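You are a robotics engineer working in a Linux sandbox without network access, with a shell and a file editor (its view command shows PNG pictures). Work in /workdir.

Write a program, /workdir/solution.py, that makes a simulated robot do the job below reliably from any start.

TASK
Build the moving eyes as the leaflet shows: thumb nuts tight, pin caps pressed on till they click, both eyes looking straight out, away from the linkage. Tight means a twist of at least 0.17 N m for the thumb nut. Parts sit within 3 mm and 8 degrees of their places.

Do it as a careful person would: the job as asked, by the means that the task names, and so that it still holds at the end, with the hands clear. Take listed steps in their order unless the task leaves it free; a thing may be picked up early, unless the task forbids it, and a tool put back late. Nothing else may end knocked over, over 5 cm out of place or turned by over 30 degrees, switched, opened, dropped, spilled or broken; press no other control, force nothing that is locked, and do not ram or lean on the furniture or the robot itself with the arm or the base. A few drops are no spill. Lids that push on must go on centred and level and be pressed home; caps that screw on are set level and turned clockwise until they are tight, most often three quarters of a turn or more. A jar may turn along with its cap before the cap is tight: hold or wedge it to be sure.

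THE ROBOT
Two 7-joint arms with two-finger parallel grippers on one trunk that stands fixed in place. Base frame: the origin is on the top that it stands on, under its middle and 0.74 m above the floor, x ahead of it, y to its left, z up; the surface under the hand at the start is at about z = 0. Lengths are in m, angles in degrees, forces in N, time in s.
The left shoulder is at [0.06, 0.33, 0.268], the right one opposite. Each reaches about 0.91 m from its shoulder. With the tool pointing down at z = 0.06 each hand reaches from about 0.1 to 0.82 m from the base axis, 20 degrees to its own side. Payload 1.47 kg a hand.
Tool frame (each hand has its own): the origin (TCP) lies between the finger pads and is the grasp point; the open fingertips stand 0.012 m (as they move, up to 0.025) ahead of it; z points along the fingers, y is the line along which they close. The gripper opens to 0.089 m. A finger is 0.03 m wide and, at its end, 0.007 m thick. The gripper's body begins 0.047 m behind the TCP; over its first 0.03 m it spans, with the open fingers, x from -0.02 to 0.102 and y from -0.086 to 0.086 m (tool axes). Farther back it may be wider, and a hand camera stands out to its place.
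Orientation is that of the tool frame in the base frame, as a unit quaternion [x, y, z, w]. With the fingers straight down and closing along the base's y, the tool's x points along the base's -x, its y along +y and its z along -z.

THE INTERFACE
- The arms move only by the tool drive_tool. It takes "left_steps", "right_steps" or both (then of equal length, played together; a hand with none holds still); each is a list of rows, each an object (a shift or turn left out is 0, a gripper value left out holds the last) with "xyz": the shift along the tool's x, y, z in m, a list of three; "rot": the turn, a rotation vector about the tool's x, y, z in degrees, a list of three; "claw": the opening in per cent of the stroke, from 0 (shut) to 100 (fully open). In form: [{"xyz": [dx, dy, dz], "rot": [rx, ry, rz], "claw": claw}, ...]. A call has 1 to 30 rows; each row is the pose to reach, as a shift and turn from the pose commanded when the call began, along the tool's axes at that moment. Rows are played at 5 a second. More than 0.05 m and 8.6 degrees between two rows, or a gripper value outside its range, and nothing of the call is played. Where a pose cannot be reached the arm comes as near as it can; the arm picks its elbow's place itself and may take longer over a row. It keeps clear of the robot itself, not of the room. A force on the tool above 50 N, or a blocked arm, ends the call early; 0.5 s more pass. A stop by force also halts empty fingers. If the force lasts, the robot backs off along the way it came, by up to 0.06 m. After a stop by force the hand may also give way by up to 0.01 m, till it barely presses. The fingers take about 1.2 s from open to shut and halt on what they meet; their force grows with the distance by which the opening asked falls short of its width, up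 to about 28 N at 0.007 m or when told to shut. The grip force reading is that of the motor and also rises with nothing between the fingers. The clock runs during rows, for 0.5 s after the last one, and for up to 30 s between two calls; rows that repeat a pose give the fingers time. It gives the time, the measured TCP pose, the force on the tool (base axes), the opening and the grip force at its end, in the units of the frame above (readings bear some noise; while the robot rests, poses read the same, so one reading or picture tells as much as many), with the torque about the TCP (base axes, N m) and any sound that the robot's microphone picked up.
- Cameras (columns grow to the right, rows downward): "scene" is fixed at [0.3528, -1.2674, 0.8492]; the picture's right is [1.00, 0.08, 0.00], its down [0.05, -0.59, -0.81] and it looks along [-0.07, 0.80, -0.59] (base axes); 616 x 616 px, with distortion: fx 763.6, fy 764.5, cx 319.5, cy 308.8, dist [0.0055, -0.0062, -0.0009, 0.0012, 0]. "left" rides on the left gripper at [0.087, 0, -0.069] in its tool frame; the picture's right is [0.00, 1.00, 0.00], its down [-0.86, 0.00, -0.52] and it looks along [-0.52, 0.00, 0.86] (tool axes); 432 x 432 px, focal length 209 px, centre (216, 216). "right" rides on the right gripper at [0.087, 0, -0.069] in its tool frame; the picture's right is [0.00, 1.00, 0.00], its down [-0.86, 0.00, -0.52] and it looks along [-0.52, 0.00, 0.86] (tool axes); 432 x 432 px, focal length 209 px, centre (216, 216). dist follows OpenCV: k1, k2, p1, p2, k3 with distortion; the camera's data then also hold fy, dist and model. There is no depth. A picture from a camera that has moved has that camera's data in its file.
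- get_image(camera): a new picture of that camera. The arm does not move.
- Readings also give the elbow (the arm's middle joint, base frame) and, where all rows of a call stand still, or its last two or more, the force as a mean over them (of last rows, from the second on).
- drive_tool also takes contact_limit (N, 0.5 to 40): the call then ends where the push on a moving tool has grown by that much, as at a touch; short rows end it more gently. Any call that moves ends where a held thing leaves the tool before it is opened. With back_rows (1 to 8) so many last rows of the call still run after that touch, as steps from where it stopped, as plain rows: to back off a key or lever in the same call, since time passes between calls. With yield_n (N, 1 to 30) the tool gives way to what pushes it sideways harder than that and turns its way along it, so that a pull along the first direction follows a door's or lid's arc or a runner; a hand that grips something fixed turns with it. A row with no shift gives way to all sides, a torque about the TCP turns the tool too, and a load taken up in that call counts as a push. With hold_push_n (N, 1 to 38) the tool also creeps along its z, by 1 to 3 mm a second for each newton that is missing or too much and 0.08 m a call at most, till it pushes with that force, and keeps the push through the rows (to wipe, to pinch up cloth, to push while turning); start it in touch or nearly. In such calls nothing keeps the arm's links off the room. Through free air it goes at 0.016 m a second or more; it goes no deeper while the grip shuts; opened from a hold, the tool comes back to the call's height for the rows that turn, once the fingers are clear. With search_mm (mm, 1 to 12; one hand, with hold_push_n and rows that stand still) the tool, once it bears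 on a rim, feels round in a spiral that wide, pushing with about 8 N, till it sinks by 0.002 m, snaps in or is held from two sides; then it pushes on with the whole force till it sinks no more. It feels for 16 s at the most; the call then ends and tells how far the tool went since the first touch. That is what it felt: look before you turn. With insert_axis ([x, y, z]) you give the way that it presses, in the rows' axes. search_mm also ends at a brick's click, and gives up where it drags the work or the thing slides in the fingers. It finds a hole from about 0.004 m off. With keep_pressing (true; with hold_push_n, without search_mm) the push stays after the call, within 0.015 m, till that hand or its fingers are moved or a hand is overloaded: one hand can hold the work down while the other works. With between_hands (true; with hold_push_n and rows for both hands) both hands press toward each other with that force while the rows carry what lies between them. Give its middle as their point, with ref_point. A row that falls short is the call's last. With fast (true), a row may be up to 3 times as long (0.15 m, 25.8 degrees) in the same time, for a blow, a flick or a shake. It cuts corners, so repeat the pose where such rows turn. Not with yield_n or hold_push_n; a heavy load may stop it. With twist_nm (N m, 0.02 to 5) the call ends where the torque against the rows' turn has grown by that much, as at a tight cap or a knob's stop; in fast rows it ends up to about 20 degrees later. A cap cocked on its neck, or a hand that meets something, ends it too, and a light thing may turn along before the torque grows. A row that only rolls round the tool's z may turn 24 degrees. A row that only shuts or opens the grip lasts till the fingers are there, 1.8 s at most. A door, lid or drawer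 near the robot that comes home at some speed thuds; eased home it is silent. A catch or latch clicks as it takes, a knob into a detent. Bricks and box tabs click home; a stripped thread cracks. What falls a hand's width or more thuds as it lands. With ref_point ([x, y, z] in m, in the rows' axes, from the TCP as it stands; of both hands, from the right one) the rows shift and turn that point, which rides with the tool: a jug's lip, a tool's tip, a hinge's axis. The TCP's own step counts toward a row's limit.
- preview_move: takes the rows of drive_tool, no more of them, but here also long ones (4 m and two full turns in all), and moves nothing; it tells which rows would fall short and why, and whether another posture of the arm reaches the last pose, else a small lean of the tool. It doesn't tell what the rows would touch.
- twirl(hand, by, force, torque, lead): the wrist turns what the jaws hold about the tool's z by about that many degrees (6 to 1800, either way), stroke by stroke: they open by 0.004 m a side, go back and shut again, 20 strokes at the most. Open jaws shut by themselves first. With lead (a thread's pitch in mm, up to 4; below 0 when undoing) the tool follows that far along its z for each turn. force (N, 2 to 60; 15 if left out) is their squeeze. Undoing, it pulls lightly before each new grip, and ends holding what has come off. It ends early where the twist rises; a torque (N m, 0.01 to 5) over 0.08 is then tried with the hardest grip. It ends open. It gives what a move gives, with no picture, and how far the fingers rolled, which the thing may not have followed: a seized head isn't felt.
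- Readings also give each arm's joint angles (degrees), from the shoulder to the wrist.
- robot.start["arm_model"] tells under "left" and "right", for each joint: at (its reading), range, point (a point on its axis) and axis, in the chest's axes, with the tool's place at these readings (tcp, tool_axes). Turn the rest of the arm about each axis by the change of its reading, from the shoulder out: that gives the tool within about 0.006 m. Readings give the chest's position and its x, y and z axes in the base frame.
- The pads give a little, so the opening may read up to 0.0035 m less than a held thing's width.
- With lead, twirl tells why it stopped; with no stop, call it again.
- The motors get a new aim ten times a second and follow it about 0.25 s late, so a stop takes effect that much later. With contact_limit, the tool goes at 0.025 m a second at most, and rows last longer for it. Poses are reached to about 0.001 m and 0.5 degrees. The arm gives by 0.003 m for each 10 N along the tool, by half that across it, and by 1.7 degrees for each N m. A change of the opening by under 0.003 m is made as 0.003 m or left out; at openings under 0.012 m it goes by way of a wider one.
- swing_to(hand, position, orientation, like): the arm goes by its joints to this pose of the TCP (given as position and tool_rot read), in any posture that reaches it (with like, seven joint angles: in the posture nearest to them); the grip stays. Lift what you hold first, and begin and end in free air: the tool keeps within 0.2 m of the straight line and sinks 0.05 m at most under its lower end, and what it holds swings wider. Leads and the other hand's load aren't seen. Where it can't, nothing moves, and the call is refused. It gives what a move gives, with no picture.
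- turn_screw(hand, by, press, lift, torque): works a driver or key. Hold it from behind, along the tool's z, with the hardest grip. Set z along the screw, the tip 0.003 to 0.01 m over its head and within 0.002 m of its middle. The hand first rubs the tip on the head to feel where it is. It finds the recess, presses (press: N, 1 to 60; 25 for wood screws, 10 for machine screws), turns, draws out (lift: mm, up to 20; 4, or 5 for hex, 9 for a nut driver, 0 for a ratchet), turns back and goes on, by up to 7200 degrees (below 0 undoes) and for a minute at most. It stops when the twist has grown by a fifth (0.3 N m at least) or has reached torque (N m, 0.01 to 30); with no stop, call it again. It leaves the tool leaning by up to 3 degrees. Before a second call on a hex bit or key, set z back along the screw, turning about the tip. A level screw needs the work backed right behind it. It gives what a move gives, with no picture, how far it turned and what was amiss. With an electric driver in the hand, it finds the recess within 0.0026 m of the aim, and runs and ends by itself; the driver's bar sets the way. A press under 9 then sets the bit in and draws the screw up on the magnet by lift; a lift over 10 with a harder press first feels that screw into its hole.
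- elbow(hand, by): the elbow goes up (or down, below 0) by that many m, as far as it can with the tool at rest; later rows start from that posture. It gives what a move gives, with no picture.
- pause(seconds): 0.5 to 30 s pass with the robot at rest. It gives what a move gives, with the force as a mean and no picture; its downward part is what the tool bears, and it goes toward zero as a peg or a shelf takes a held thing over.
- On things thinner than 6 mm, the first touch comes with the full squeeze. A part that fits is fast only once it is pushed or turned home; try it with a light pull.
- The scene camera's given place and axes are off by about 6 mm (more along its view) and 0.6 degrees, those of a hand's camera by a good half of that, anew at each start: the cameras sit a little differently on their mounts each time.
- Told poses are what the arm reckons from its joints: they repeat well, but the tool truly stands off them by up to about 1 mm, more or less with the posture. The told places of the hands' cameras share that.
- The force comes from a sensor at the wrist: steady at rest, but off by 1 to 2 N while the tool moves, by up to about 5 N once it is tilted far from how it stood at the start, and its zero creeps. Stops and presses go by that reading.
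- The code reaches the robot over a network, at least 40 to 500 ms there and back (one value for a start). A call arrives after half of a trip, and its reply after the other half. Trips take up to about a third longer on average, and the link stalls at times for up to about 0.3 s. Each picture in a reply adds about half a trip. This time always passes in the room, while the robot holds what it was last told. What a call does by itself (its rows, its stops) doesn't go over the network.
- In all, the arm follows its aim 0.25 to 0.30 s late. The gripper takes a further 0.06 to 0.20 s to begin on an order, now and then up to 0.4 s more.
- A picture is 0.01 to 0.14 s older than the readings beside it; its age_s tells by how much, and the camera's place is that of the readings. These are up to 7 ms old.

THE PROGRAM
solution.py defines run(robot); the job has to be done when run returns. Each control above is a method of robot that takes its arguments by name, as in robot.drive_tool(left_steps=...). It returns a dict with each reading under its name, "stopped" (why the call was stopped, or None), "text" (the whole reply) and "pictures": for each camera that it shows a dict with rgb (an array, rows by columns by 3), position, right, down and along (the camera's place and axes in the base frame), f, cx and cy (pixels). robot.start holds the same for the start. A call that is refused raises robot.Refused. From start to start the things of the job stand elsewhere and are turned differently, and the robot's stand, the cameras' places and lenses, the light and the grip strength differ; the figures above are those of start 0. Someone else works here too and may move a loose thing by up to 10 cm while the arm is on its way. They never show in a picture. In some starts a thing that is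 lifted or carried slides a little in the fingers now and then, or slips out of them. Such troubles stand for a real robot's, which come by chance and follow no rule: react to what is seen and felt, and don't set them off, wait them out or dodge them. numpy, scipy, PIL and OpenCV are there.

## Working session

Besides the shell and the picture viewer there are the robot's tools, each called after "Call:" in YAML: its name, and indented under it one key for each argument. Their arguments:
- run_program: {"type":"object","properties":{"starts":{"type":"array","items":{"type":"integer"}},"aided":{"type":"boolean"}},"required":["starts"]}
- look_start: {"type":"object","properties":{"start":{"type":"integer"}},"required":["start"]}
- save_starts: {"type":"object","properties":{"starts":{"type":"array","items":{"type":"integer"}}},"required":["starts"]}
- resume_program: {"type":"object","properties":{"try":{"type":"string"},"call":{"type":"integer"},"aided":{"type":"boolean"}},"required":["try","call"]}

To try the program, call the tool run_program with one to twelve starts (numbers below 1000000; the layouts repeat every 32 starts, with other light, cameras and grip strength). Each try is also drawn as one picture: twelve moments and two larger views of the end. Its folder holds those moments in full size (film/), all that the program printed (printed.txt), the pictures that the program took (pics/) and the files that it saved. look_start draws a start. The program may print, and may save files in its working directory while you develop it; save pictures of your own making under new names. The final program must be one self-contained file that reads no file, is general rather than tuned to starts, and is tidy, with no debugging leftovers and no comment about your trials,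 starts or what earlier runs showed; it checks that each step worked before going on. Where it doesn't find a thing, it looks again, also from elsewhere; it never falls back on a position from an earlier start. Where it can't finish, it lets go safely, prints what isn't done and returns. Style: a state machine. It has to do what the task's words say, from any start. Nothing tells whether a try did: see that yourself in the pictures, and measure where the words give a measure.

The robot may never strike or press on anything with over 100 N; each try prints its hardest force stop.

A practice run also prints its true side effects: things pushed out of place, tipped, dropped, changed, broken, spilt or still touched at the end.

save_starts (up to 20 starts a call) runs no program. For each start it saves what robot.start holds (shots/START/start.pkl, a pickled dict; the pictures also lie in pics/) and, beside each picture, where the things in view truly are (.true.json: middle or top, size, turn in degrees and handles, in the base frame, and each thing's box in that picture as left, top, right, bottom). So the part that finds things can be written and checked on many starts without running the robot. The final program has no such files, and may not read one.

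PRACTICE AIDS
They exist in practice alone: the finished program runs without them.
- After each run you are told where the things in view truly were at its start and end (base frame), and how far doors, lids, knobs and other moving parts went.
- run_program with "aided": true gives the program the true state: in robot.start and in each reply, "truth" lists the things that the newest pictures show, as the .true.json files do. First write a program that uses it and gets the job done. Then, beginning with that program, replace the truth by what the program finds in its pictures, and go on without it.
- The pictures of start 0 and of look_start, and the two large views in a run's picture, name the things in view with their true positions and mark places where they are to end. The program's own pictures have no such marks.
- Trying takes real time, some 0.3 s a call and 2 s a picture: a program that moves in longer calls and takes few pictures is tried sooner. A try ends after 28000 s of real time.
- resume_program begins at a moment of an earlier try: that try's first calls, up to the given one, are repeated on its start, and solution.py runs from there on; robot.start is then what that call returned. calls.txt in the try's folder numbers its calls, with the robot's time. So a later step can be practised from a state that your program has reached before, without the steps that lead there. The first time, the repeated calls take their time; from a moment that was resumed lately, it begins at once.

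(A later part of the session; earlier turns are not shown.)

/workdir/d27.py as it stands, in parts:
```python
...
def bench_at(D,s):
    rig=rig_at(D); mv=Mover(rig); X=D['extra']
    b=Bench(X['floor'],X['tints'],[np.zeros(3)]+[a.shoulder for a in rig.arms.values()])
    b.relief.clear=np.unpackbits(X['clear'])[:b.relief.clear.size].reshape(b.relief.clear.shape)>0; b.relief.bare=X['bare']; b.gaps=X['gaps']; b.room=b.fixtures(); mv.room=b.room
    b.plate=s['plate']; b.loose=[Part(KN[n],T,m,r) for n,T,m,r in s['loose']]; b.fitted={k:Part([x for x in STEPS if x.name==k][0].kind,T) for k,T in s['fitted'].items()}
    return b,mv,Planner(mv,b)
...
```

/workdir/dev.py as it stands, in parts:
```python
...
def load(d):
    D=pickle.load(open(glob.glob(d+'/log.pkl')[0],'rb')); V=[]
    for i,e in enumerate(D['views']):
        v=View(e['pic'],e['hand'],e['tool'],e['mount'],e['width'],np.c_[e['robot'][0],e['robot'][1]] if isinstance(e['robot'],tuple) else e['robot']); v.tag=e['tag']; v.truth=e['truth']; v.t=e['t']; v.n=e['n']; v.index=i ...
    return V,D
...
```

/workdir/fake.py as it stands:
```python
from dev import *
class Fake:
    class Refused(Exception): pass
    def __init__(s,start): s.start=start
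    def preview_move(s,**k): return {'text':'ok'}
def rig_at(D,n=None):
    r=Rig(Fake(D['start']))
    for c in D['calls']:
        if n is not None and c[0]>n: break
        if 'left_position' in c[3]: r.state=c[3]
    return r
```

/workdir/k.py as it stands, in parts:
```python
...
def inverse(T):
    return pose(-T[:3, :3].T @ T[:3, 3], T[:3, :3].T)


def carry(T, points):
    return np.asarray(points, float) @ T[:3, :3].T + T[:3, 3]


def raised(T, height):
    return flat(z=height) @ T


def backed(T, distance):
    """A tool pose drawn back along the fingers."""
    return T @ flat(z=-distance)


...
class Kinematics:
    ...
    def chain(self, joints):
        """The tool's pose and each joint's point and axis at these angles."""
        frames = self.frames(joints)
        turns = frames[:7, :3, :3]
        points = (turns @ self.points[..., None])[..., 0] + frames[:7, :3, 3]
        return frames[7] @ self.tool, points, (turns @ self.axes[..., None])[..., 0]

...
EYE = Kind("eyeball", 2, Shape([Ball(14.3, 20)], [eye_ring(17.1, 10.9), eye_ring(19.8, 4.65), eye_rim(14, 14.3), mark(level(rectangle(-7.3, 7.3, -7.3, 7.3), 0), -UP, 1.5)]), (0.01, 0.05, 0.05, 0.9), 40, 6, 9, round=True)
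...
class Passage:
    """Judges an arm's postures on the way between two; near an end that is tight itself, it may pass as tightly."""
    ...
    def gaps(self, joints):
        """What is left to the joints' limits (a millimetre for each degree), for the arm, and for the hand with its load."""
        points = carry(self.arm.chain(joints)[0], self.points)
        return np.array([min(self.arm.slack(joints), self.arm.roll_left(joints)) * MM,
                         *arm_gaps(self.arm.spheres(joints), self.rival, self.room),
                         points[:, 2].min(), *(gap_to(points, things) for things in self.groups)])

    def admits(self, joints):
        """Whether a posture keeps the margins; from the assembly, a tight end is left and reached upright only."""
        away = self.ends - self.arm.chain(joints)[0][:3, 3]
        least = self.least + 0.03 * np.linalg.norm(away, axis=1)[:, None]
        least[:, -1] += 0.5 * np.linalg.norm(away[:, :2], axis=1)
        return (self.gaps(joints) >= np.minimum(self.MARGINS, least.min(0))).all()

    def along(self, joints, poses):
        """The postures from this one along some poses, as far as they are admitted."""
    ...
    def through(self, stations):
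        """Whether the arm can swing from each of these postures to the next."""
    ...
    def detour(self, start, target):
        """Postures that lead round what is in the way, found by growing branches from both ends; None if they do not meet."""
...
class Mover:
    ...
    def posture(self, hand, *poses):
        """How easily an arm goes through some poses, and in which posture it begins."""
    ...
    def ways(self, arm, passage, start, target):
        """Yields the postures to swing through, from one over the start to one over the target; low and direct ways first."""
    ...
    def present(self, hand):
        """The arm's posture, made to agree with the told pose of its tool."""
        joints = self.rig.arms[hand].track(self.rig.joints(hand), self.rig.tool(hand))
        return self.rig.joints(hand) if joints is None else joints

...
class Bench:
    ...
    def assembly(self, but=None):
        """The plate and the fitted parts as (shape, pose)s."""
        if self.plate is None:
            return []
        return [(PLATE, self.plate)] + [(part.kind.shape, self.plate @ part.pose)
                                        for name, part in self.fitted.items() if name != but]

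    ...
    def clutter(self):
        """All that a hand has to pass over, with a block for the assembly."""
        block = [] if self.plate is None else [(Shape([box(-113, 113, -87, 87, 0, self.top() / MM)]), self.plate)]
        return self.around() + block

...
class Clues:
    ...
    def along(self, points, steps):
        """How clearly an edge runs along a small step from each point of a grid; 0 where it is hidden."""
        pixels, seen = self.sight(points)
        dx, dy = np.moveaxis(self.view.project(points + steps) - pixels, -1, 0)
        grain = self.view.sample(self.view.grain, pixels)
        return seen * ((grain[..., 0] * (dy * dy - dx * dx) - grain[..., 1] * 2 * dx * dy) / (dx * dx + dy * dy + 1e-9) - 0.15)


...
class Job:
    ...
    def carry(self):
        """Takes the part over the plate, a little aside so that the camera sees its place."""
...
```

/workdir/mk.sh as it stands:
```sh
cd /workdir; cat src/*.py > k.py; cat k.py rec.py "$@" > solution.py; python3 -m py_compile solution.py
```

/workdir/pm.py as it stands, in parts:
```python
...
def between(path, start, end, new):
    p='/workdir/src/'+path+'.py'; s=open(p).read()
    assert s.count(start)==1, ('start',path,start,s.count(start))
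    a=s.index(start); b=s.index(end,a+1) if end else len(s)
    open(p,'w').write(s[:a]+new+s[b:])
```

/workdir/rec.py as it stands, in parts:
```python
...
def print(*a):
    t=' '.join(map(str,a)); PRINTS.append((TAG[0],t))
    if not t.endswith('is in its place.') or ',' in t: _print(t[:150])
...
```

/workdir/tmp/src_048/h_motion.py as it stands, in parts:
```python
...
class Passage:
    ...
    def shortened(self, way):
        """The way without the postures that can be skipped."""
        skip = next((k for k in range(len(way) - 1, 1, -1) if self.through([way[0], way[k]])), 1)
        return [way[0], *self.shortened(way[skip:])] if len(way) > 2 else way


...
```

```bash
cd /workdir; cat > d85.py <<'E'
from d27 import *
D=pickle.load(open('runs/049_start224/log.pkl','rb'))
for c in D['calls'][:14]:
    print(c[0],c[1],c[4],np.round(c[3].get('left_position',[0]),3),c[3].get('left_joint angles'),c[3].get('stopped'))
ev=[e for e in D['events'] if e['tag']=='15:set_down'][0]; s=ev['snap']
b,mv,pl=bench_at(D,s); mv.rig.state=D['calls'][11][3]
mv.room,mv.clutter,mv.work=b.room,b.clutter(),b.assembly()
mv.loads['left']=carry(s['in_hand'],EYE.outline)
goal=raised(s['move']['spot']@inverse(s['in_hand']),0.04)
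ease,target=mv.posture('left',goal); print(ease,target)
start=mv.present('left'); arm=mv.rig.arms['left']
P=Passage(mv,'left',(start,target)); print(P.gaps(start)*1e3,P.gaps(target)*1e3)
for c in D['calls'][:12]:
    if 'left_joint angles' in c[3]: j=np.array(c[3]['left_joint angles']); print(c[0],c[1],P.gaps(j)*1e3,P.admits(j))
T=arm.chain(start)[0]
for name,poses in (('up',[raised(T,h) for h in np.arange(.02,.2,.02)]),('back',[backed(T,h) for h in np.arange(.02,.2,.02)])):
    print(name,len(P.along(start,poses)))
t=time.time(); print(P.detour(start,target),time.time()-t)
E
python3 d85.py
```

```text
1 drive_tool 15:rescue [ 0.084 -0.006  0.17 ] [85.2, -21.7, 0.9, 148.5, 0.1, 53.3, -123.9] None
2 swing_to 15:rescue [0.301 0.086 0.164] [80.2, 4.3, -12.2, 129.3, -33.6, 83.2, -106.6] None
3 swing_to 15:rescue [0.082 0.195 0.072] [123.7, -23.8, -23.4, 168.2, -23.4, 69.2, -72.6] None
4 swing_to 15:rescue [0.063 0.169 0.084] [107.1, -26.4, 14.3, 169.8, -18.8, 65.1, -77.1] None
5 swing_to 15:rescue [-0.019  0.112  0.07 ] [127.0, -18.5, 2.3, 165.7, -30.9, 51.0, -49.5] None
6 swing_to 15:rescue [-0.072  0.093  0.095] [135.0, -21.5, 4.0, 164.7, -39.2, 48.8, -52.6] None
7 preview_move 15:rescue [0] None None
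8 drive_tool 15:rescue [-0.072  0.092  0.095] [134.7, -22.1, 3.6, 165.1, -39.2, 48.3, -52.8] None
9 drive_tool 15:rescue [-0.058  0.081  0.065] [129.6, -14.9, 3.0, 165.6, -47.6, 41.4, -48.1] None
10 drive_tool 15:rescue [-0.044  0.068  0.03 ] [124.1, -5.5, 1.7, 164.3, -60.8, 34.6, -39.6] None
11 drive_tool 15:rescue [-0.044  0.068  0.03 ] [124.1, -5.5, 1.7, 164.3, -60.7, 34.7, -39.6] None
12 drive_tool 15:rescue [-0.047  0.071  0.069] [126.7, -16.0, 2.5, 165.9, -48.7, 40.6, -50.7] None
13 drive_tool 15:recover [-0.048  0.071  0.081] [127.5, -19.0, 2.5, 165.9, -45.8, 42.9, -53.7] None
14 drive_tool 15:recover [-0.048  0.071  0.081] [127.4, -19.0, 2.5, 165.9, -45.8, 42.9, -53.7] None
1.0 [ 74.333   5.269   0.    140.875 -30.879  56.832 -33.719]
[ 15.1    23.392 110.277  38.765   5.29   13.906  50.   ] [ 40.125 128.849 121.225  40.3    45.202  35.931  50.   ]
1 drive_tool [ 32.5    21.459  82.413 133.885  25.885  50.     50.   ] True
2 swing_to [ 51.7   178.368 145.189 124.864  50.     50.     50.   ] True
3 swing_to [12.8   27.033 57.838 33.354 50.    50.    50.   ] True
4 swing_to [11.2   38.425 81.656 46.102 50.    30.392 50.   ] True
5 swing_to [ 15.3    22.999 105.704  38.887  22.282  16.309  50.   ] True
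6 swing_to [16.3   49.177 92.497 65.372 28.447  1.567 50.   ] False
8 drive_tool [15.9   46.939 90.131 65.561 27.715  2.008 50.   ] False
9 drive_tool [ 15.4    34.984 107.198  34.755  13.597   8.223  50.   ] False
10 drive_tool [16.7   24.846 84.518  0.442  1.638  7.721 50.   ] False
11 drive_tool [16.7   24.829 84.438  0.457  1.533  7.898 50.   ] False
12 drive_tool [ 15.1    23.392 110.277  38.765   5.29   13.906  50.   ] True
up 2
back 2
None 1.2528307437896729
```

```bash
cd /workdir; cat >> d85.py <<'E'
mv.rig.state=D['calls'][7][3]; mv.rig.state=dict(mv.rig.state,left_grip_width=0.0397)
start=mv.present('left'); P=Passage(mv,'left',(start,target)); print(P.gaps(start)*1e3)
t=time.time(); print(next(filter(P.through,mv.ways(arm,P,start,target)),None)); print(P.detour(start,target),time.time()-t)
print([ (k.name, np.round(T[:3,3],3)) for k,T in [(p.kind,p.pose) for p in b.loose]])
print(len(mv.clutter),[np.round(T[:3,3],3) for s,T in mv.clutter])
E
python3 d85.py | tail -8
```

```text
up 2
back 2
None 1.2202093601226807
[15.9   46.939 90.131 65.561 27.715  2.008 50.   ]
None
None 1.360107183456421
[('gear motor', array([ 0.898, -0.107,  0.   ])), ('tie bar', array([ 0.686, -0.324,  0.   ])), ('eyeball', array([ 0.183, -0.054,  0.   ]))]
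5 [array([0., 0., 0.]), array([ 0.898, -0.107,  0.   ]), array([ 0.686, -0.324,  0.   ]), array([ 0.183, -0.054,  0.   ]), array([ 0.383, -0.175,  0.   ])]
```

```bash
cd /workdir; cat >> d85.py <<'E'
def detour(self,start,target,N,seed,span=45):
    random, trees = np.random.default_rng(seed), ([[start]], [[target]])
    low, high = np.minimum(start, target) - span, np.maximum(start, target) + span
    for i,side in enumerate((0, 1) * N):
        aim = random.uniform(low, high)
        branch = min(trees[side], key=lambda branch: abs(branch[-1] - aim).sum())
        tip = branch[-1] + (aim - branch[-1]) * random.uniform(8, 30) / abs(aim - branch[-1]).max()
        if self.through([branch[-1], tip]):
            trees[side].append([*branch, tip])
            facing = min(trees[1 - side], key=lambda branch: abs(branch[-1] - tip).sum())
            if self.through([tip, facing[-1]]):
                return i,len(trees[0]),len(trees[1])
    return None,len(trees[0]),len(trees[1])
def detour2(self,start,target,N,seed,span=45):
    random, trees = np.random.default_rng(seed), ([[start]], [[target]])
    low, high = np.minimum(start, target) - span, np.maximum(start, target) + span
    for i in range(2*N):
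        side=int(len(trees[1])<len(trees[0]))
        aim = random.uniform(low, high)
        branch = min(trees[side], key=lambda branch: abs(branch[-1] - aim).sum()) if i%2 else trees[side][random.integers(len(trees[side]))]
        tip = branch[-1] + (aim - branch[-1]) * random.uniform(4, 30) / abs(aim - branch[-1]).max()
        if self.through([branch[-1], tip]):
            trees[side].append([*branch, tip])
            facing = min(trees[1 - side], key=lambda branch: abs(branch[-1] - tip).sum())
            if self.through([tip, facing[-1]]):
                return i,len(trees[0]),len(trees[1])
    return None,len(trees[0]),len(trees[1])
print('----')
for idx in (7,11,13):
    mv.rig.state=dict(D['calls'][idx][3],left_grip_width=0.0397)
    start=mv.present('left'); P=Passage(mv,'left',(start,target))
    for f in (detour,detour2):
      for seed in range(3):
        t=time.time(); print(idx,f.__name__,seed,f(P,start,target,1500,seed),round(time.time()-t,1))
E
python3 d85.py | sed -n '/----/,$p'
```

```text
----
7 detour 0 (1686, 6, 189) 4.0
7 detour 1 (814, 6, 94) 1.8
7 detour 2 (879, 4, 113) 2.1
7 detour2 0 (827, 16, 15) 1.1
7 detour2 1 (216, 13, 13) 0.5
7 detour2 2 (901, 30, 30) 1.6
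11 detour 0 (None, 2, 331) 6.6
11 detour 1 (None, 1, 327) 6.8
11 detour 2 (None, 4, 327) 6.8
11 detour2 0 (2319, 11, 10) 3.0
11 detour2 1 (161, 10, 9) 0.3
11 detour2 2 (1307, 16, 15) 1.8
13 detour 0 (None, 2, 328) 6.8
13 detour 1 (None, 1, 330) 6.7
13 detour 2 (None, 3, 340) 6.8
13 detour2 0 (2205, 17, 17) 2.8
13 detour2 1 (117, 9, 8) 0.3
13 detour2 2 (1099, 8, 7) 1.4
```

```bash
cd /workdir; python3 - <<'E'
from pm import *
between('h_motion','        for side in (0, 1) * 250:','    def shortened(self, way):','''        for attempt in range(3000):
            side, aim = int(len(trees[1]) < len(trees[0])), random.uniform(low, high)
            tree = trees[side]
            if len(tree) > 120:
                break
            branch = min(tree, key=lambda branch: abs(branch[-1] - aim).sum()) if attempt % 2 else tree[random.integers(len(tree))]
            tip = branch[-1] + (aim - branch[-1]) * random.uniform(4, 30) / abs(aim - branch[-1]).max()
            if self.through([branch[-1], tip]):
                tree.append([*branch, tip])
                facing = min(trees[1 - side], key=lambda branch: abs(branch[-1] - tip).sum())
                if self.through([tip, facing[-1]]):
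                    return self.shortened([*branch, tip, *facing[::-1]][::1 - 2 * side])
        return None

''')
E
sed -n '/def detour/,/def shortened/p' src/h_motion.py; cat pm.py; cat tmp/x.py | head; sh build.sh; python3 mkres.py 048_start224 942 99
```

```text
    def detour(self, start, target):
        """Postures that lead round what is in the way, found by growing branches from both ends; None if they do not meet."""
        random, trees = np.random.default_rng(0), ([[start]], [[target]])
        low, high = np.minimum(start, target) - 45, np.maximum(start, target) + 45
        for attempt in range(3000):
            side, aim = int(len(trees[1]) < len(trees[0])), random.uniform(low, high)
            tree = trees[side]
            if len(tree) > 120:
                break
            branch = min(tree, key=lambda branch: abs(branch[-1] - aim).sum()) if attempt % 2 else tree[random.integers(len(tree))]
            tip = branch[-1] + (aim - branch[-1]) * random.uniform(4, 30) / abs(aim - branch[-1]).max()
            if self.through([branch[-1], tip]):
                tree.append([*branch, tip])
                facing = min(trees[1 - side], key=lambda branch: abs(branch[-1] - tip).sum())
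                if self.through([tip, facing[-1]]):
                    return self.shortened([*branch, tip, *facing[::-1]][::1 - 2 * side])
        return None

    def shortened(self, way):
def sub(path, old, new, count=1):
    p='/workdir/src/'+path+'.py'; s=open(p).read()
    assert s.count(old)>=1, ('missing',path,old[:60])
    assert count!=1 or s.count(old)==1, ('many',path,old[:60])
    open(p,'w').write(s.replace(old,new))
def between(path, start, end, new):
    p='/workdir/src/'+path+'.py'; s=open(p).read()
    assert s.count(start)==1, ('start',path,start,s.count(start))
    a=s.index(start); b=s.index(end,a+1) if end else len(s)
    open(p,'w').write(s[:a]+new+s[b:])
_o2=Job.orient
def _o3(self):
    r=_o2(self); f=RES['s']['missing'][3]; self.missing.found=Part(self.missing.kind,f[0],f[1]); self.bench.clear(self.missing.found); return State.RESCUE
Job.orient=_o3
15:hunt []
```

```bash
cd /workdir; python3 mkres.py 048_start224 942 99 tmp/x.py
```

```text
15:hunt []
```

Call:
resume_program:
  try: "runs/048_start224"
  call: 942
  aided: true

```text
start 224: the program ran to its end; ended at 2068 s after 163 calls; force stops 0; side effects: none; picture: runs/050_start224/film.png
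truly, at the start (base frame, m): eye drive plate middle [0.381, -0.175, 0.024], turned -135.0 degrees; white spacer middle [0.488, -0.27, 0.009], turned -58.0 degrees; blue eye lever middle [0.179, -0.185, 0.013], turned -145.0 degrees; white spacer middle [0.05, -0.059, 0.009], turned -84.0 degrees; blue eye lever middle [0.245, 0.13, 0.013], turned -125.0 degrees; eyeball middle [0.244, 0.042, 0.017], turned -54.0 degrees; gear motor middle [0.477, -0.338, 0.017], turned -33.0 degrees; motor strap middle [0.286, -0.379, 0.004], turned -114.0 degrees; orange crank wheel middle [0.557, -0.298, 0.014], turned -108.0 degrees; green link middle [0.573, -0.221, 0.004], turned -27.0 degrees; thumb nut middle [0.405, -0.476, 0.007], turned 68.0 degrees; thumb nut middle [0.71, -0.111, 0.007], turned 164.0 degrees; pin cap middle [0.077, 0.057, 0.007], turned 15.0 degrees; pin cap middle [0.381, -0.388, 0.007], turned -23.0 degrees; pin cap middle [0.439, -0.375, 0.007], turned 64.0 degrees; leaflet middle [0.529, 0.062, 0.133], turned -44.0 degrees
truly, at the end (base frame, m): eye drive plate middle [0.381, -0.175, 0.024], turned -134.0 degrees; white spacer middle [0.391, -0.084, 0.018], turned -37.0 degrees; blue eye lever middle [0.407, -0.099, 0.04], turned -43.0 degrees; eyeball middle [0.336, -0.142, 0.054], turned -133.0 degrees; white spacer middle [0.335, -0.141, 0.018], turned -36.0 degrees; blue eye lever middle [0.352, -0.157, 0.04], turned -43.0 degrees; eyeball middle [0.391, -0.084, 0.054], turned -133.0 degrees; gear motor middle [0.365, -0.246, 0.025], turned -135.0 degrees; motor strap middle [0.349, -0.264, 0.035], turned -44.0 degrees; orange crank wheel middle [0.382, -0.229, 0.047], turned -139.0 degrees; red tie bar middle [0.396, -0.144, 0.049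], turned 46.0 degrees; green link middle [0.385, -0.181, 0.049], turned -107.0 degrees; thumb nut middle [0.327, -0.243, 0.045], turned 101.0 degrees; thumb nut middle [0.37, -0.285, 0.045], turned -172.0 degrees; pin cap middle [0.373, -0.219, 0.06], turned 167.0 degrees; pin cap middle [0.424, -0.115, 0.052], turned 67.0 degrees
The moving eyes are built.
real 247s robot 2068s calls 163 pics 28
```

```bash
cd /workdir; cat src/a_base.py src/b_arm.py src/c_shapes.py
```

```text
"""Builds the eye mechanism of the leaflet with a two-armed robot."""
import collections
import contextlib
import dataclasses
import enum
import functools
import itertools
import math

import cv2
import numpy as np
from scipy import ndimage
from scipy.optimize import least_squares
from scipy.spatial import ConvexHull
from scipy.spatial.distance import cdist
from scipy.spatial.transform import Rotation

MM = 0.001
HANDS = ("left", "right")
UP = np.array([0.0, 0.0, 1.0])


# ---------------------------------------------------------------- poses (4 x 4 matrices)

def unit(v):
    v = np.asarray(v, float)
    return v / max(np.linalg.norm(v), 1e-12)


def wrap(angle, period=360.0):
    """The angle in degrees, brought within half a period of zero."""
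    return (angle + period / 2) % period - period / 2


def rotation(vector):
    """The matrix of a rotation vector in radians."""
    return cv2.Rodrigues(np.asarray(vector, float))[0]


def pose(position=(0, 0, 0), axes=None):
    T = np.eye(4)
    T[:3, 3] = position
    if axes is not None:
        T[:3, :3] = axes
    return T


def flat(x=0.0, y=0.0, z=0.0, yaw=0.0):
    """An upright pose, turned by yaw degrees."""
    return pose((x, y, z), rotation(UP * math.radians(yaw)))


def turned(x=0.0, y=0.0, z=0.0):
    """A pure turn by a rotation vector in degrees."""
    return pose(axes=rotation(np.radians([x, y, z])))


def inverse(T):
    return pose(-T[:3, :3].T @ T[:3, 3], T[:3, :3].T)


def carry(T, points):
    return np.asarray(points, float) @ T[:3, :3].T + T[:3, 3]


def raised(T, height):
    return flat(z=height) @ T


def backed(T, distance):
    """A tool pose drawn back along the fingers."""
    return T @ flat(z=-distance)


def yaw_of(T):
    return math.degrees(math.atan2(T[1, 0], T[0, 0]))


def tilt_of(T):
    return math.degrees(math.acos(np.clip(T[2, 2], -1, 1)))


def difference(A, B):
    """Shift (m) and rotation vector (degrees) from A to B, in the axes of A."""
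    D = inverse(A) @ B
    return D[:3, 3], Rotation.from_matrix(D[:3, :3]).as_rotvec(degrees=True)


def apart(A, B):
    """Distance (m) and angle (degrees) between two poses."""
    shift, turn = difference(A, B)
    return float(np.linalg.norm(shift)), float(np.linalg.norm(turn))


def nudge(step):
    """The pose of a small step: three shifts, then a rotation vector in radians."""
    return pose(step[:3], rotation(step[3:]))


DOWN = pose(axes=np.diag([-1.0, 1.0, -1.0]))


def downward(x, y, z, yaw=0.0):
    """A tool pose with the fingers straight down; the hand's camera looks toward yaw."""
    return flat(x, y, z, yaw) @ DOWN


# ---------------------------------------------------------------- arm kinematics

POLE = np.array([(-18, 0, 110, 22), (-34, 0, 150, 25), (-50, 0, 190, 28), (-64, 0, 240, 30), (-74, 0, 290, 30), (-80, 0, 340, 30),
                 *((-80 - 0.12 * rise, 0, 340 + rise, 28) for rise in range(50, 451, 50)), (-115, 0, 860, 70)]) * MM

# Spheres (x, y, z, radius in mm) round the base and each link of the right arm as it stands stretched upright,
# and round the hand in the tool's frame. The left arm is its mirror image.
LINKS = (((0, 0, 0, 62), (0, 0, 70, 52), (0, 0, 135, 52)),
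         ((0, 0, 200, 52), (0, -5, 268, 57)),
         ((0, 70, 268, 58), (0, 74, 325, 54), (0, 70, 380, 58), (0, 0, 380, 57)),
         ((0, 0, 450, 50), (14, 3, 510, 53), (52, 18, 561, 58)),
         ((52, -60, 561, 56), (14, -64, 603, 52), (-25, -60, 645, 56), (-25, 0, 645, 53), (-25, 0, 705, 49)),
         ((-25, 0, 762, 51), (-25, -42, 835, 46), (-25, -44, 903, 54)),
         ((-25, 12, 903, 53), (-101, 0, 903, 52)))
HAND = ((0, 0, -190, 47), (0, 0, -130, 55), (0, 42, -58, 40), (0, -42, -58, 40), (0, 0, -20, 33), (0, 0, 8, 25),
        (94, 0, -84, 27), (-45, 0, -100, 28))
TURNED_WRISTS = (155, -155)     # angles of the fifth joint at which the hand gets closer to its own base
LINK_OF_SPHERE = np.repeat(np.arange(8), [len(spheres) for spheres in (*LINKS, HAND)])


def gap_between(first, second):
    """The least gap between two sets of spheres, each given as rows of (x, y, z, radius)."""
    return float((cdist(first[:, :3], second[:, :3]) - first[:, 3:] - second[:, 3]).min())


class Kinematics:
    """One arm's joint chain, from the model that the robot tells."""

    def __init__(self, model, chest):
        self.reading = np.array(model["at"], float)
        self.limits = np.array(model["range"], float)
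        self.points = carry(chest, model["point"])
        self.axes = np.array([unit(a) for a in model["axis"]]) @ chest[:3, :3].T
        axes = Rotation.from_matrix(np.array(model["tool_axes"]).T).as_matrix()
        self.tool = chest @ pose(model["tcp"], axes)
        self.shoulder = self.points[0]
        self.sense = float(np.sign(self.axes[0][2]))
        self.twists = np.zeros((7, 4, 4))
        self.twists[:, :3, :3] = np.cross(np.eye(3), self.axes[:, None])
        self.twists[:, :3, 3] = np.cross(self.points, self.axes)
        spheres = np.vstack([*LINKS, HAND]) * MM * [1, self.sense, 1, 1]
        frames = [*np.linalg.inv(self.frames(np.zeros(7))[:7]) @ flat(*self.shoulder[:2]), self.tool]
        self.centres = np.array([frames[link] @ [*sphere[:3], 1] for link, sphere in zip(LINK_OF_SPHERE, spheres)])
        self.radii = spheres[:, 3]

    def frames(self, joints):
        """How the base and each link stand displaced from the model's posture."""
        angles = np.radians(joints - self.reading)[:, None, None]
        turns = np.eye(4) + np.sin(angles) * self.twists + (1 - np.cos(angles)) * self.twists @ self.twists
        return np.array(list(itertools.accumulate(turns, np.matmul, initial=np.eye(4))))

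    def chain(self, joints):
        """The tool's pose and each joint's point and axis at these angles."""
        frames = self.frames(joints)
        turns = frames[:7, :3, :3]
        points = (turns @ self.points[..., None])[..., 0] + frames[:7, :3, 3]
        return frames[7] @ self.tool, points, (turns @ self.axes[..., None])[..., 0]

    def polar(self, point):
        """Distance and bearing (degrees) of a point from the arm's base."""
        dx, dy = np.asarray(point)[:2] - self.shoulder[:2]
        return math.hypot(dx, dy), math.degrees(math.atan2(dy, dx))

    def bearing(self, T):
        """The angle of the first joint that faces the wrist at a tool pose."""
        return self.polar(carry(T, (0, 0, -0.25)))[1] * self.sense

    def solve(self, target, wrist=0):
        """Joint angles for a tool pose, with the elbow upright or the wrist turned over by so much; None out of reach."""
        if np.linalg.norm(carry(target, (0, 0, -0.25)) - self.shoulder) > 0.73:
            return None
        joints = np.array([90, -15 * np.sign(wrist), -90, 135, wrist, -50, 0] if wrist else [0, 15, 0, 115, 0, 50, 0], float)
        joints[0] += self.bearing(target)
        T, _, axes = self.chain(joints)
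        joints[6] = math.degrees(math.atan2(np.cross(T[:3, 0], target[:3, 0]) @ axes[6], T[:3, 0] @ target[:3, 0]))
        joints = self.track(joints, target, free=(0, 1, 2 if wrist else 4, 3, 5, 6), steps=25)
        if joints is not None:
            joints[6] = wrap(joints[6])
        return joints

    def upright(self, radius, height):
        """The posture with the fingers straight down, so far ahead of the base and so high."""
        return self.solve(flat(*self.shoulder[:2]) @ downward(radius, 0, height, 180))

    def track(self, joints, target, free=range(7), steps=8):
        """The joint angles that reach a pose by the least motion; None out of reach."""
        joints, free = np.array(joints, float), list(free)
        for _ in range(steps):
            T, points, axes = self.chain(joints)
            turn = cv2.Rodrigues(target[:3, :3] @ T[:3, :3].T)[0][:, 0]
            error = np.r_[target[:3, 3] - T[:3, 3], 0.3 * turn]
            if np.abs(error).max() < MM:
                return joints
            J = np.hstack([np.cross(axes, T[:3, 3] - points), 0.3 * axes])[free].T
            step = np.degrees(J.T @ np.linalg.solve(J @ J.T + 1e-4 * np.eye(6), error))
            joints[free] += step * min(1.0, 25 / np.abs(step).max())
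        return None

    def slack(self, joints):
        """Degrees left to a stretched elbow or to a limit of any joint but the last."""
        room = np.minimum(joints - self.limits[:, 0], self.limits[:, 1] - joints)
        return min(room[:6].min(), joints[3] - 24)

    def roll_left(self, joints):
        return self.limits[6, 1] - abs(joints[6])

    def spheres(self, joints):
        """The arm as spheres, from its base to the fingertips."""
        return np.c_[(self.frames(joints)[LINK_OF_SPHERE] @ self.centres[..., None])[:, :3, 0], self.radii]


def links(spheres, first=0, last=7):
    """Those of an arm's spheres that belong to a run of its links; the base is 0 and the hand 7."""
    return spheres[(LINK_OF_SPHERE >= first) & (LINK_OF_SPHERE <= last)]


# ---------------------------------------------------------------- shapes (sizes in mm)

EDGE_SPACING = 1.37 * MM


def circle(x, y, radius, sides=24):
    a = np.arange(sides) * 2 * np.pi / sides
    return np.c_[x + radius * np.cos(a), y + radius * np.sin(a)]


def rectangle(x0, x1, y0, y1, corner=0.0):
    if not corner:
        return np.array([[x0, y0], [x1, y0], [x1, y1], [x0, y1]], float)
    c = corner
    return np.array([[x0 + c, y0], [x1 - c, y0], [x1, y0 + c], [x1, y1 - c],
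                     [x1 - c, y1], [x0 + c, y1], [x0, y1 - c], [x0, y0 + c]], float)


def level(outline, z):
    return np.c_[outline, np.full(len(outline), float(z))] * MM


def edge(a, b, normal, other, weight=1.0, sharp=True):
    """Samples along an edge between two faces: point, step, both normals, weight, sharpness."""
    count = max(1, math.ceil(np.linalg.norm(b - a) / EDGE_SPACING))
    step = (b - a) / count
    points = a + (np.arange(count)[:, None] + 0.5) * step
    return np.c_[points, np.tile(np.r_[step, normal, other, weight, sharp], (count, 1))]


def mark(ring, normal=UP, weight=1.0):
    """A closed line drawn on a face, as the rim of a hole."""
    return np.vstack([edge(a, b, normal, normal, weight) for a, b in zip(ring, np.roll(ring, -1, 0))])


class Solid:
    """A convex solid: its corners, the planes of its faces, and samples of the edges that a camera can see."""
    corners = planes = None
    edges = np.zeros((0, 14))

    def wire(self, spacing):
        """Points along the lines where two faces meet."""
        faces = abs(self.corners @ self.planes[:, :3].T - self.planes[:, 3]) < 0.01 * MM
        lines = [(self.corners[i], self.corners[j]) for i, j in itertools.combinations(range(len(faces)), 2)
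                 if (faces[i] & faces[j]).sum() > 1]
        inner = [np.linspace(a, b, math.ceil(np.linalg.norm(b - a) / spacing) + 1)[1:-1] for a, b in lines]
        return np.vstack([self.corners, *inner])


class Prism(Solid):
    """A convex upright prism; top, side and foot weigh how well those edges show."""

    def __init__(self, outline, z0, z1, top=1.0, side=1.0, foot=0.6):
        low, high = level(outline, z0), level(outline, z1)
        along = np.roll(low, -1, 0) - low
        normals = np.cross(along, UP) / np.linalg.norm(along, axis=1)[:, None]
        self.corners = np.vstack([low, high])
        self.planes = np.vstack([np.c_[normals, (normals * low).sum(1)], [*UP, z1 * MM], [*-UP, -z0 * MM]])
        edges = []
        for i, normal in enumerate(normals):
            j = (i + 1) % len(low)
            edges += [edge(high[i], high[j], normal, UP, top), edge(low[i], low[j], normal, -UP, foot),
                      edge(low[j], high[j], normal, normals[j], side, normal @ normals[j] < 0.5)]
        self.edges = np.vstack(edges)


def box(x0, x1, y0, y1, z0, z1, corner=0.0, **weights):
    return Prism(rectangle(x0, x1, y0, y1, corner), z0, z1, **weights)


def cylinder(x, y, radius, z0, z1, **weights):
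    return Prism(circle(x, y, radius, 32 if radius > 5 else 12), z0, z1, **weights)


class Hull(Solid):
    """The convex hull of some points; none of its edges are looked for."""

    def __init__(self, points):
        self.corners = np.array(points, float) * MM
        self.planes = np.unique(ConvexHull(self.corners).equations.round(6), axis=0) * [1, 1, 1, -1]


class RoundedBox(Hull):
    """A box with rounded edges, which show only where they form its outline."""

    def __init__(self, low, high, radius):
        middle, half = np.add(low, high) / 2, np.subtract(high, low) / 2 - radius
        lines = []
        for (u, v, along), angle in itertools.product((np.roll(np.eye(3), k, 0) for k in range(3)), range(15, 360, 30)):
            before, out, after = (math.cos(a) * u + math.sin(a) * v for a in np.radians([angle - 15, angle, angle + 15]))
            centre = middle + np.sign(out) * half + 1.02 * radius * out
            lines.append((centre - along * half, centre + along * half, before, after))
        super().__init__([end for line in lines for end in line[:2]])
        self.edges = np.vstack([edge(a * MM, b * MM, before, after, sharp=False) for a, b, before, after in lines])


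class Ball(Hull):
    """A sphere about the z axis, cut off flat at z = 0."""

    def __init__(self, height, radius):
        super().__init__(np.vstack([level(circle(0, 0, radius * math.cos(a), 14), max(0.0, height + radius * math.sin(a)))
                                    for a in np.radians([-45, -22, 0, 22, 45, 67, 85])]) / MM)
        self.centre, self.radius = UP * height * MM, radius * MM

    def limb(self, eye):
        """Edge samples on the outline as it is seen from the eye."""
        sight = eye - self.centre
        toward, sine = unit(sight), min(self.radius / np.linalg.norm(sight), 0.99)
        u = unit(np.cross(toward, [0.3, 0.5, 0.1]))
        v = np.cross(toward, u)
        a = np.arange(72)[:, None] * np.pi / 36
        radius = self.radius * math.sqrt(1 - sine ** 2)
        points = self.centre + toward * self.radius * sine + radius * (np.cos(a) * u + np.sin(a) * v)
        steps = radius * np.pi / 36 * (np.cos(a) * v - np.sin(a) * u)
        samples = np.c_[points, steps, np.tile(np.r_[toward, -toward, 1, 1], (72, 1))]
        return samples[points[:, 2] > MM]


class Shape:
    """A rigid thing made of convex solids, with the edges that a camera can see."""

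    def __init__(self, solids, marks=()):
        self.solids = solids
        edges = np.vstack([s.edges for s in solids] + list(marks))
        self.edges = edges[edges[:, 12] > 0]
        self.corners = np.vstack([s.corners for s in solids])
        self.spheres = []
        for solid in solids:
            centre = (solid.corners.min(0) + solid.corners.max(0)) / 2
            self.spheres.append((centre, np.linalg.norm(solid.corners - centre, axis=1).max()))

    def samples(self, eye):
        """The edge samples that face the eye (given in the shape's frame)."""
        return np.vstack([self.edges] + [s.limb(eye) for s in self.solids if isinstance(s, Ball)])

    def facing(self, samples, eye):
        sight = eye - samples[:, :3]
        first, second = (sight * samples[:, 6:9]).sum(1) > 0, (sight * samples[:, 9:12]).sum(1) > 0
        return np.where(samples[:, 13] > 0, first | second, first ^ second)

    def hides(self, eye, points, margin):
        """Which points lie behind or within the solids, grown by the margin."""
        rays = points - eye
        units = rays / np.linalg.norm(rays, axis=1)[:, None]
        hidden = np.zeros(len(points), bool)
        for solid, (centre, radius) in zip(self.solids, self.spheres):
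            offset = centre - eye
            near = np.flatnonzero(offset @ offset - (units @ offset) ** 2 < (radius + 2 * abs(margin)) ** 2)
            if len(near):
                room = solid.planes[:, 3] + margin - solid.planes[:, :3] @ eye
                speed = rays[near] @ solid.planes[:, :3].T + 1e-12
                when = room / speed
                enter = np.where(speed < 0, when, 0).max(1)
                leave = np.where(speed > 0, when, 1).min(1)
                hidden[near] |= enter < np.minimum(leave, 1)
        return hidden

    def distance(self, points):
        """How far each point lies outside the shape (a lower bound; below 0 inside)."""
        return np.min([(points @ s.planes[:, :3].T - s.planes[:, 3]).max(1) for s in self.solids], axis=0)
```

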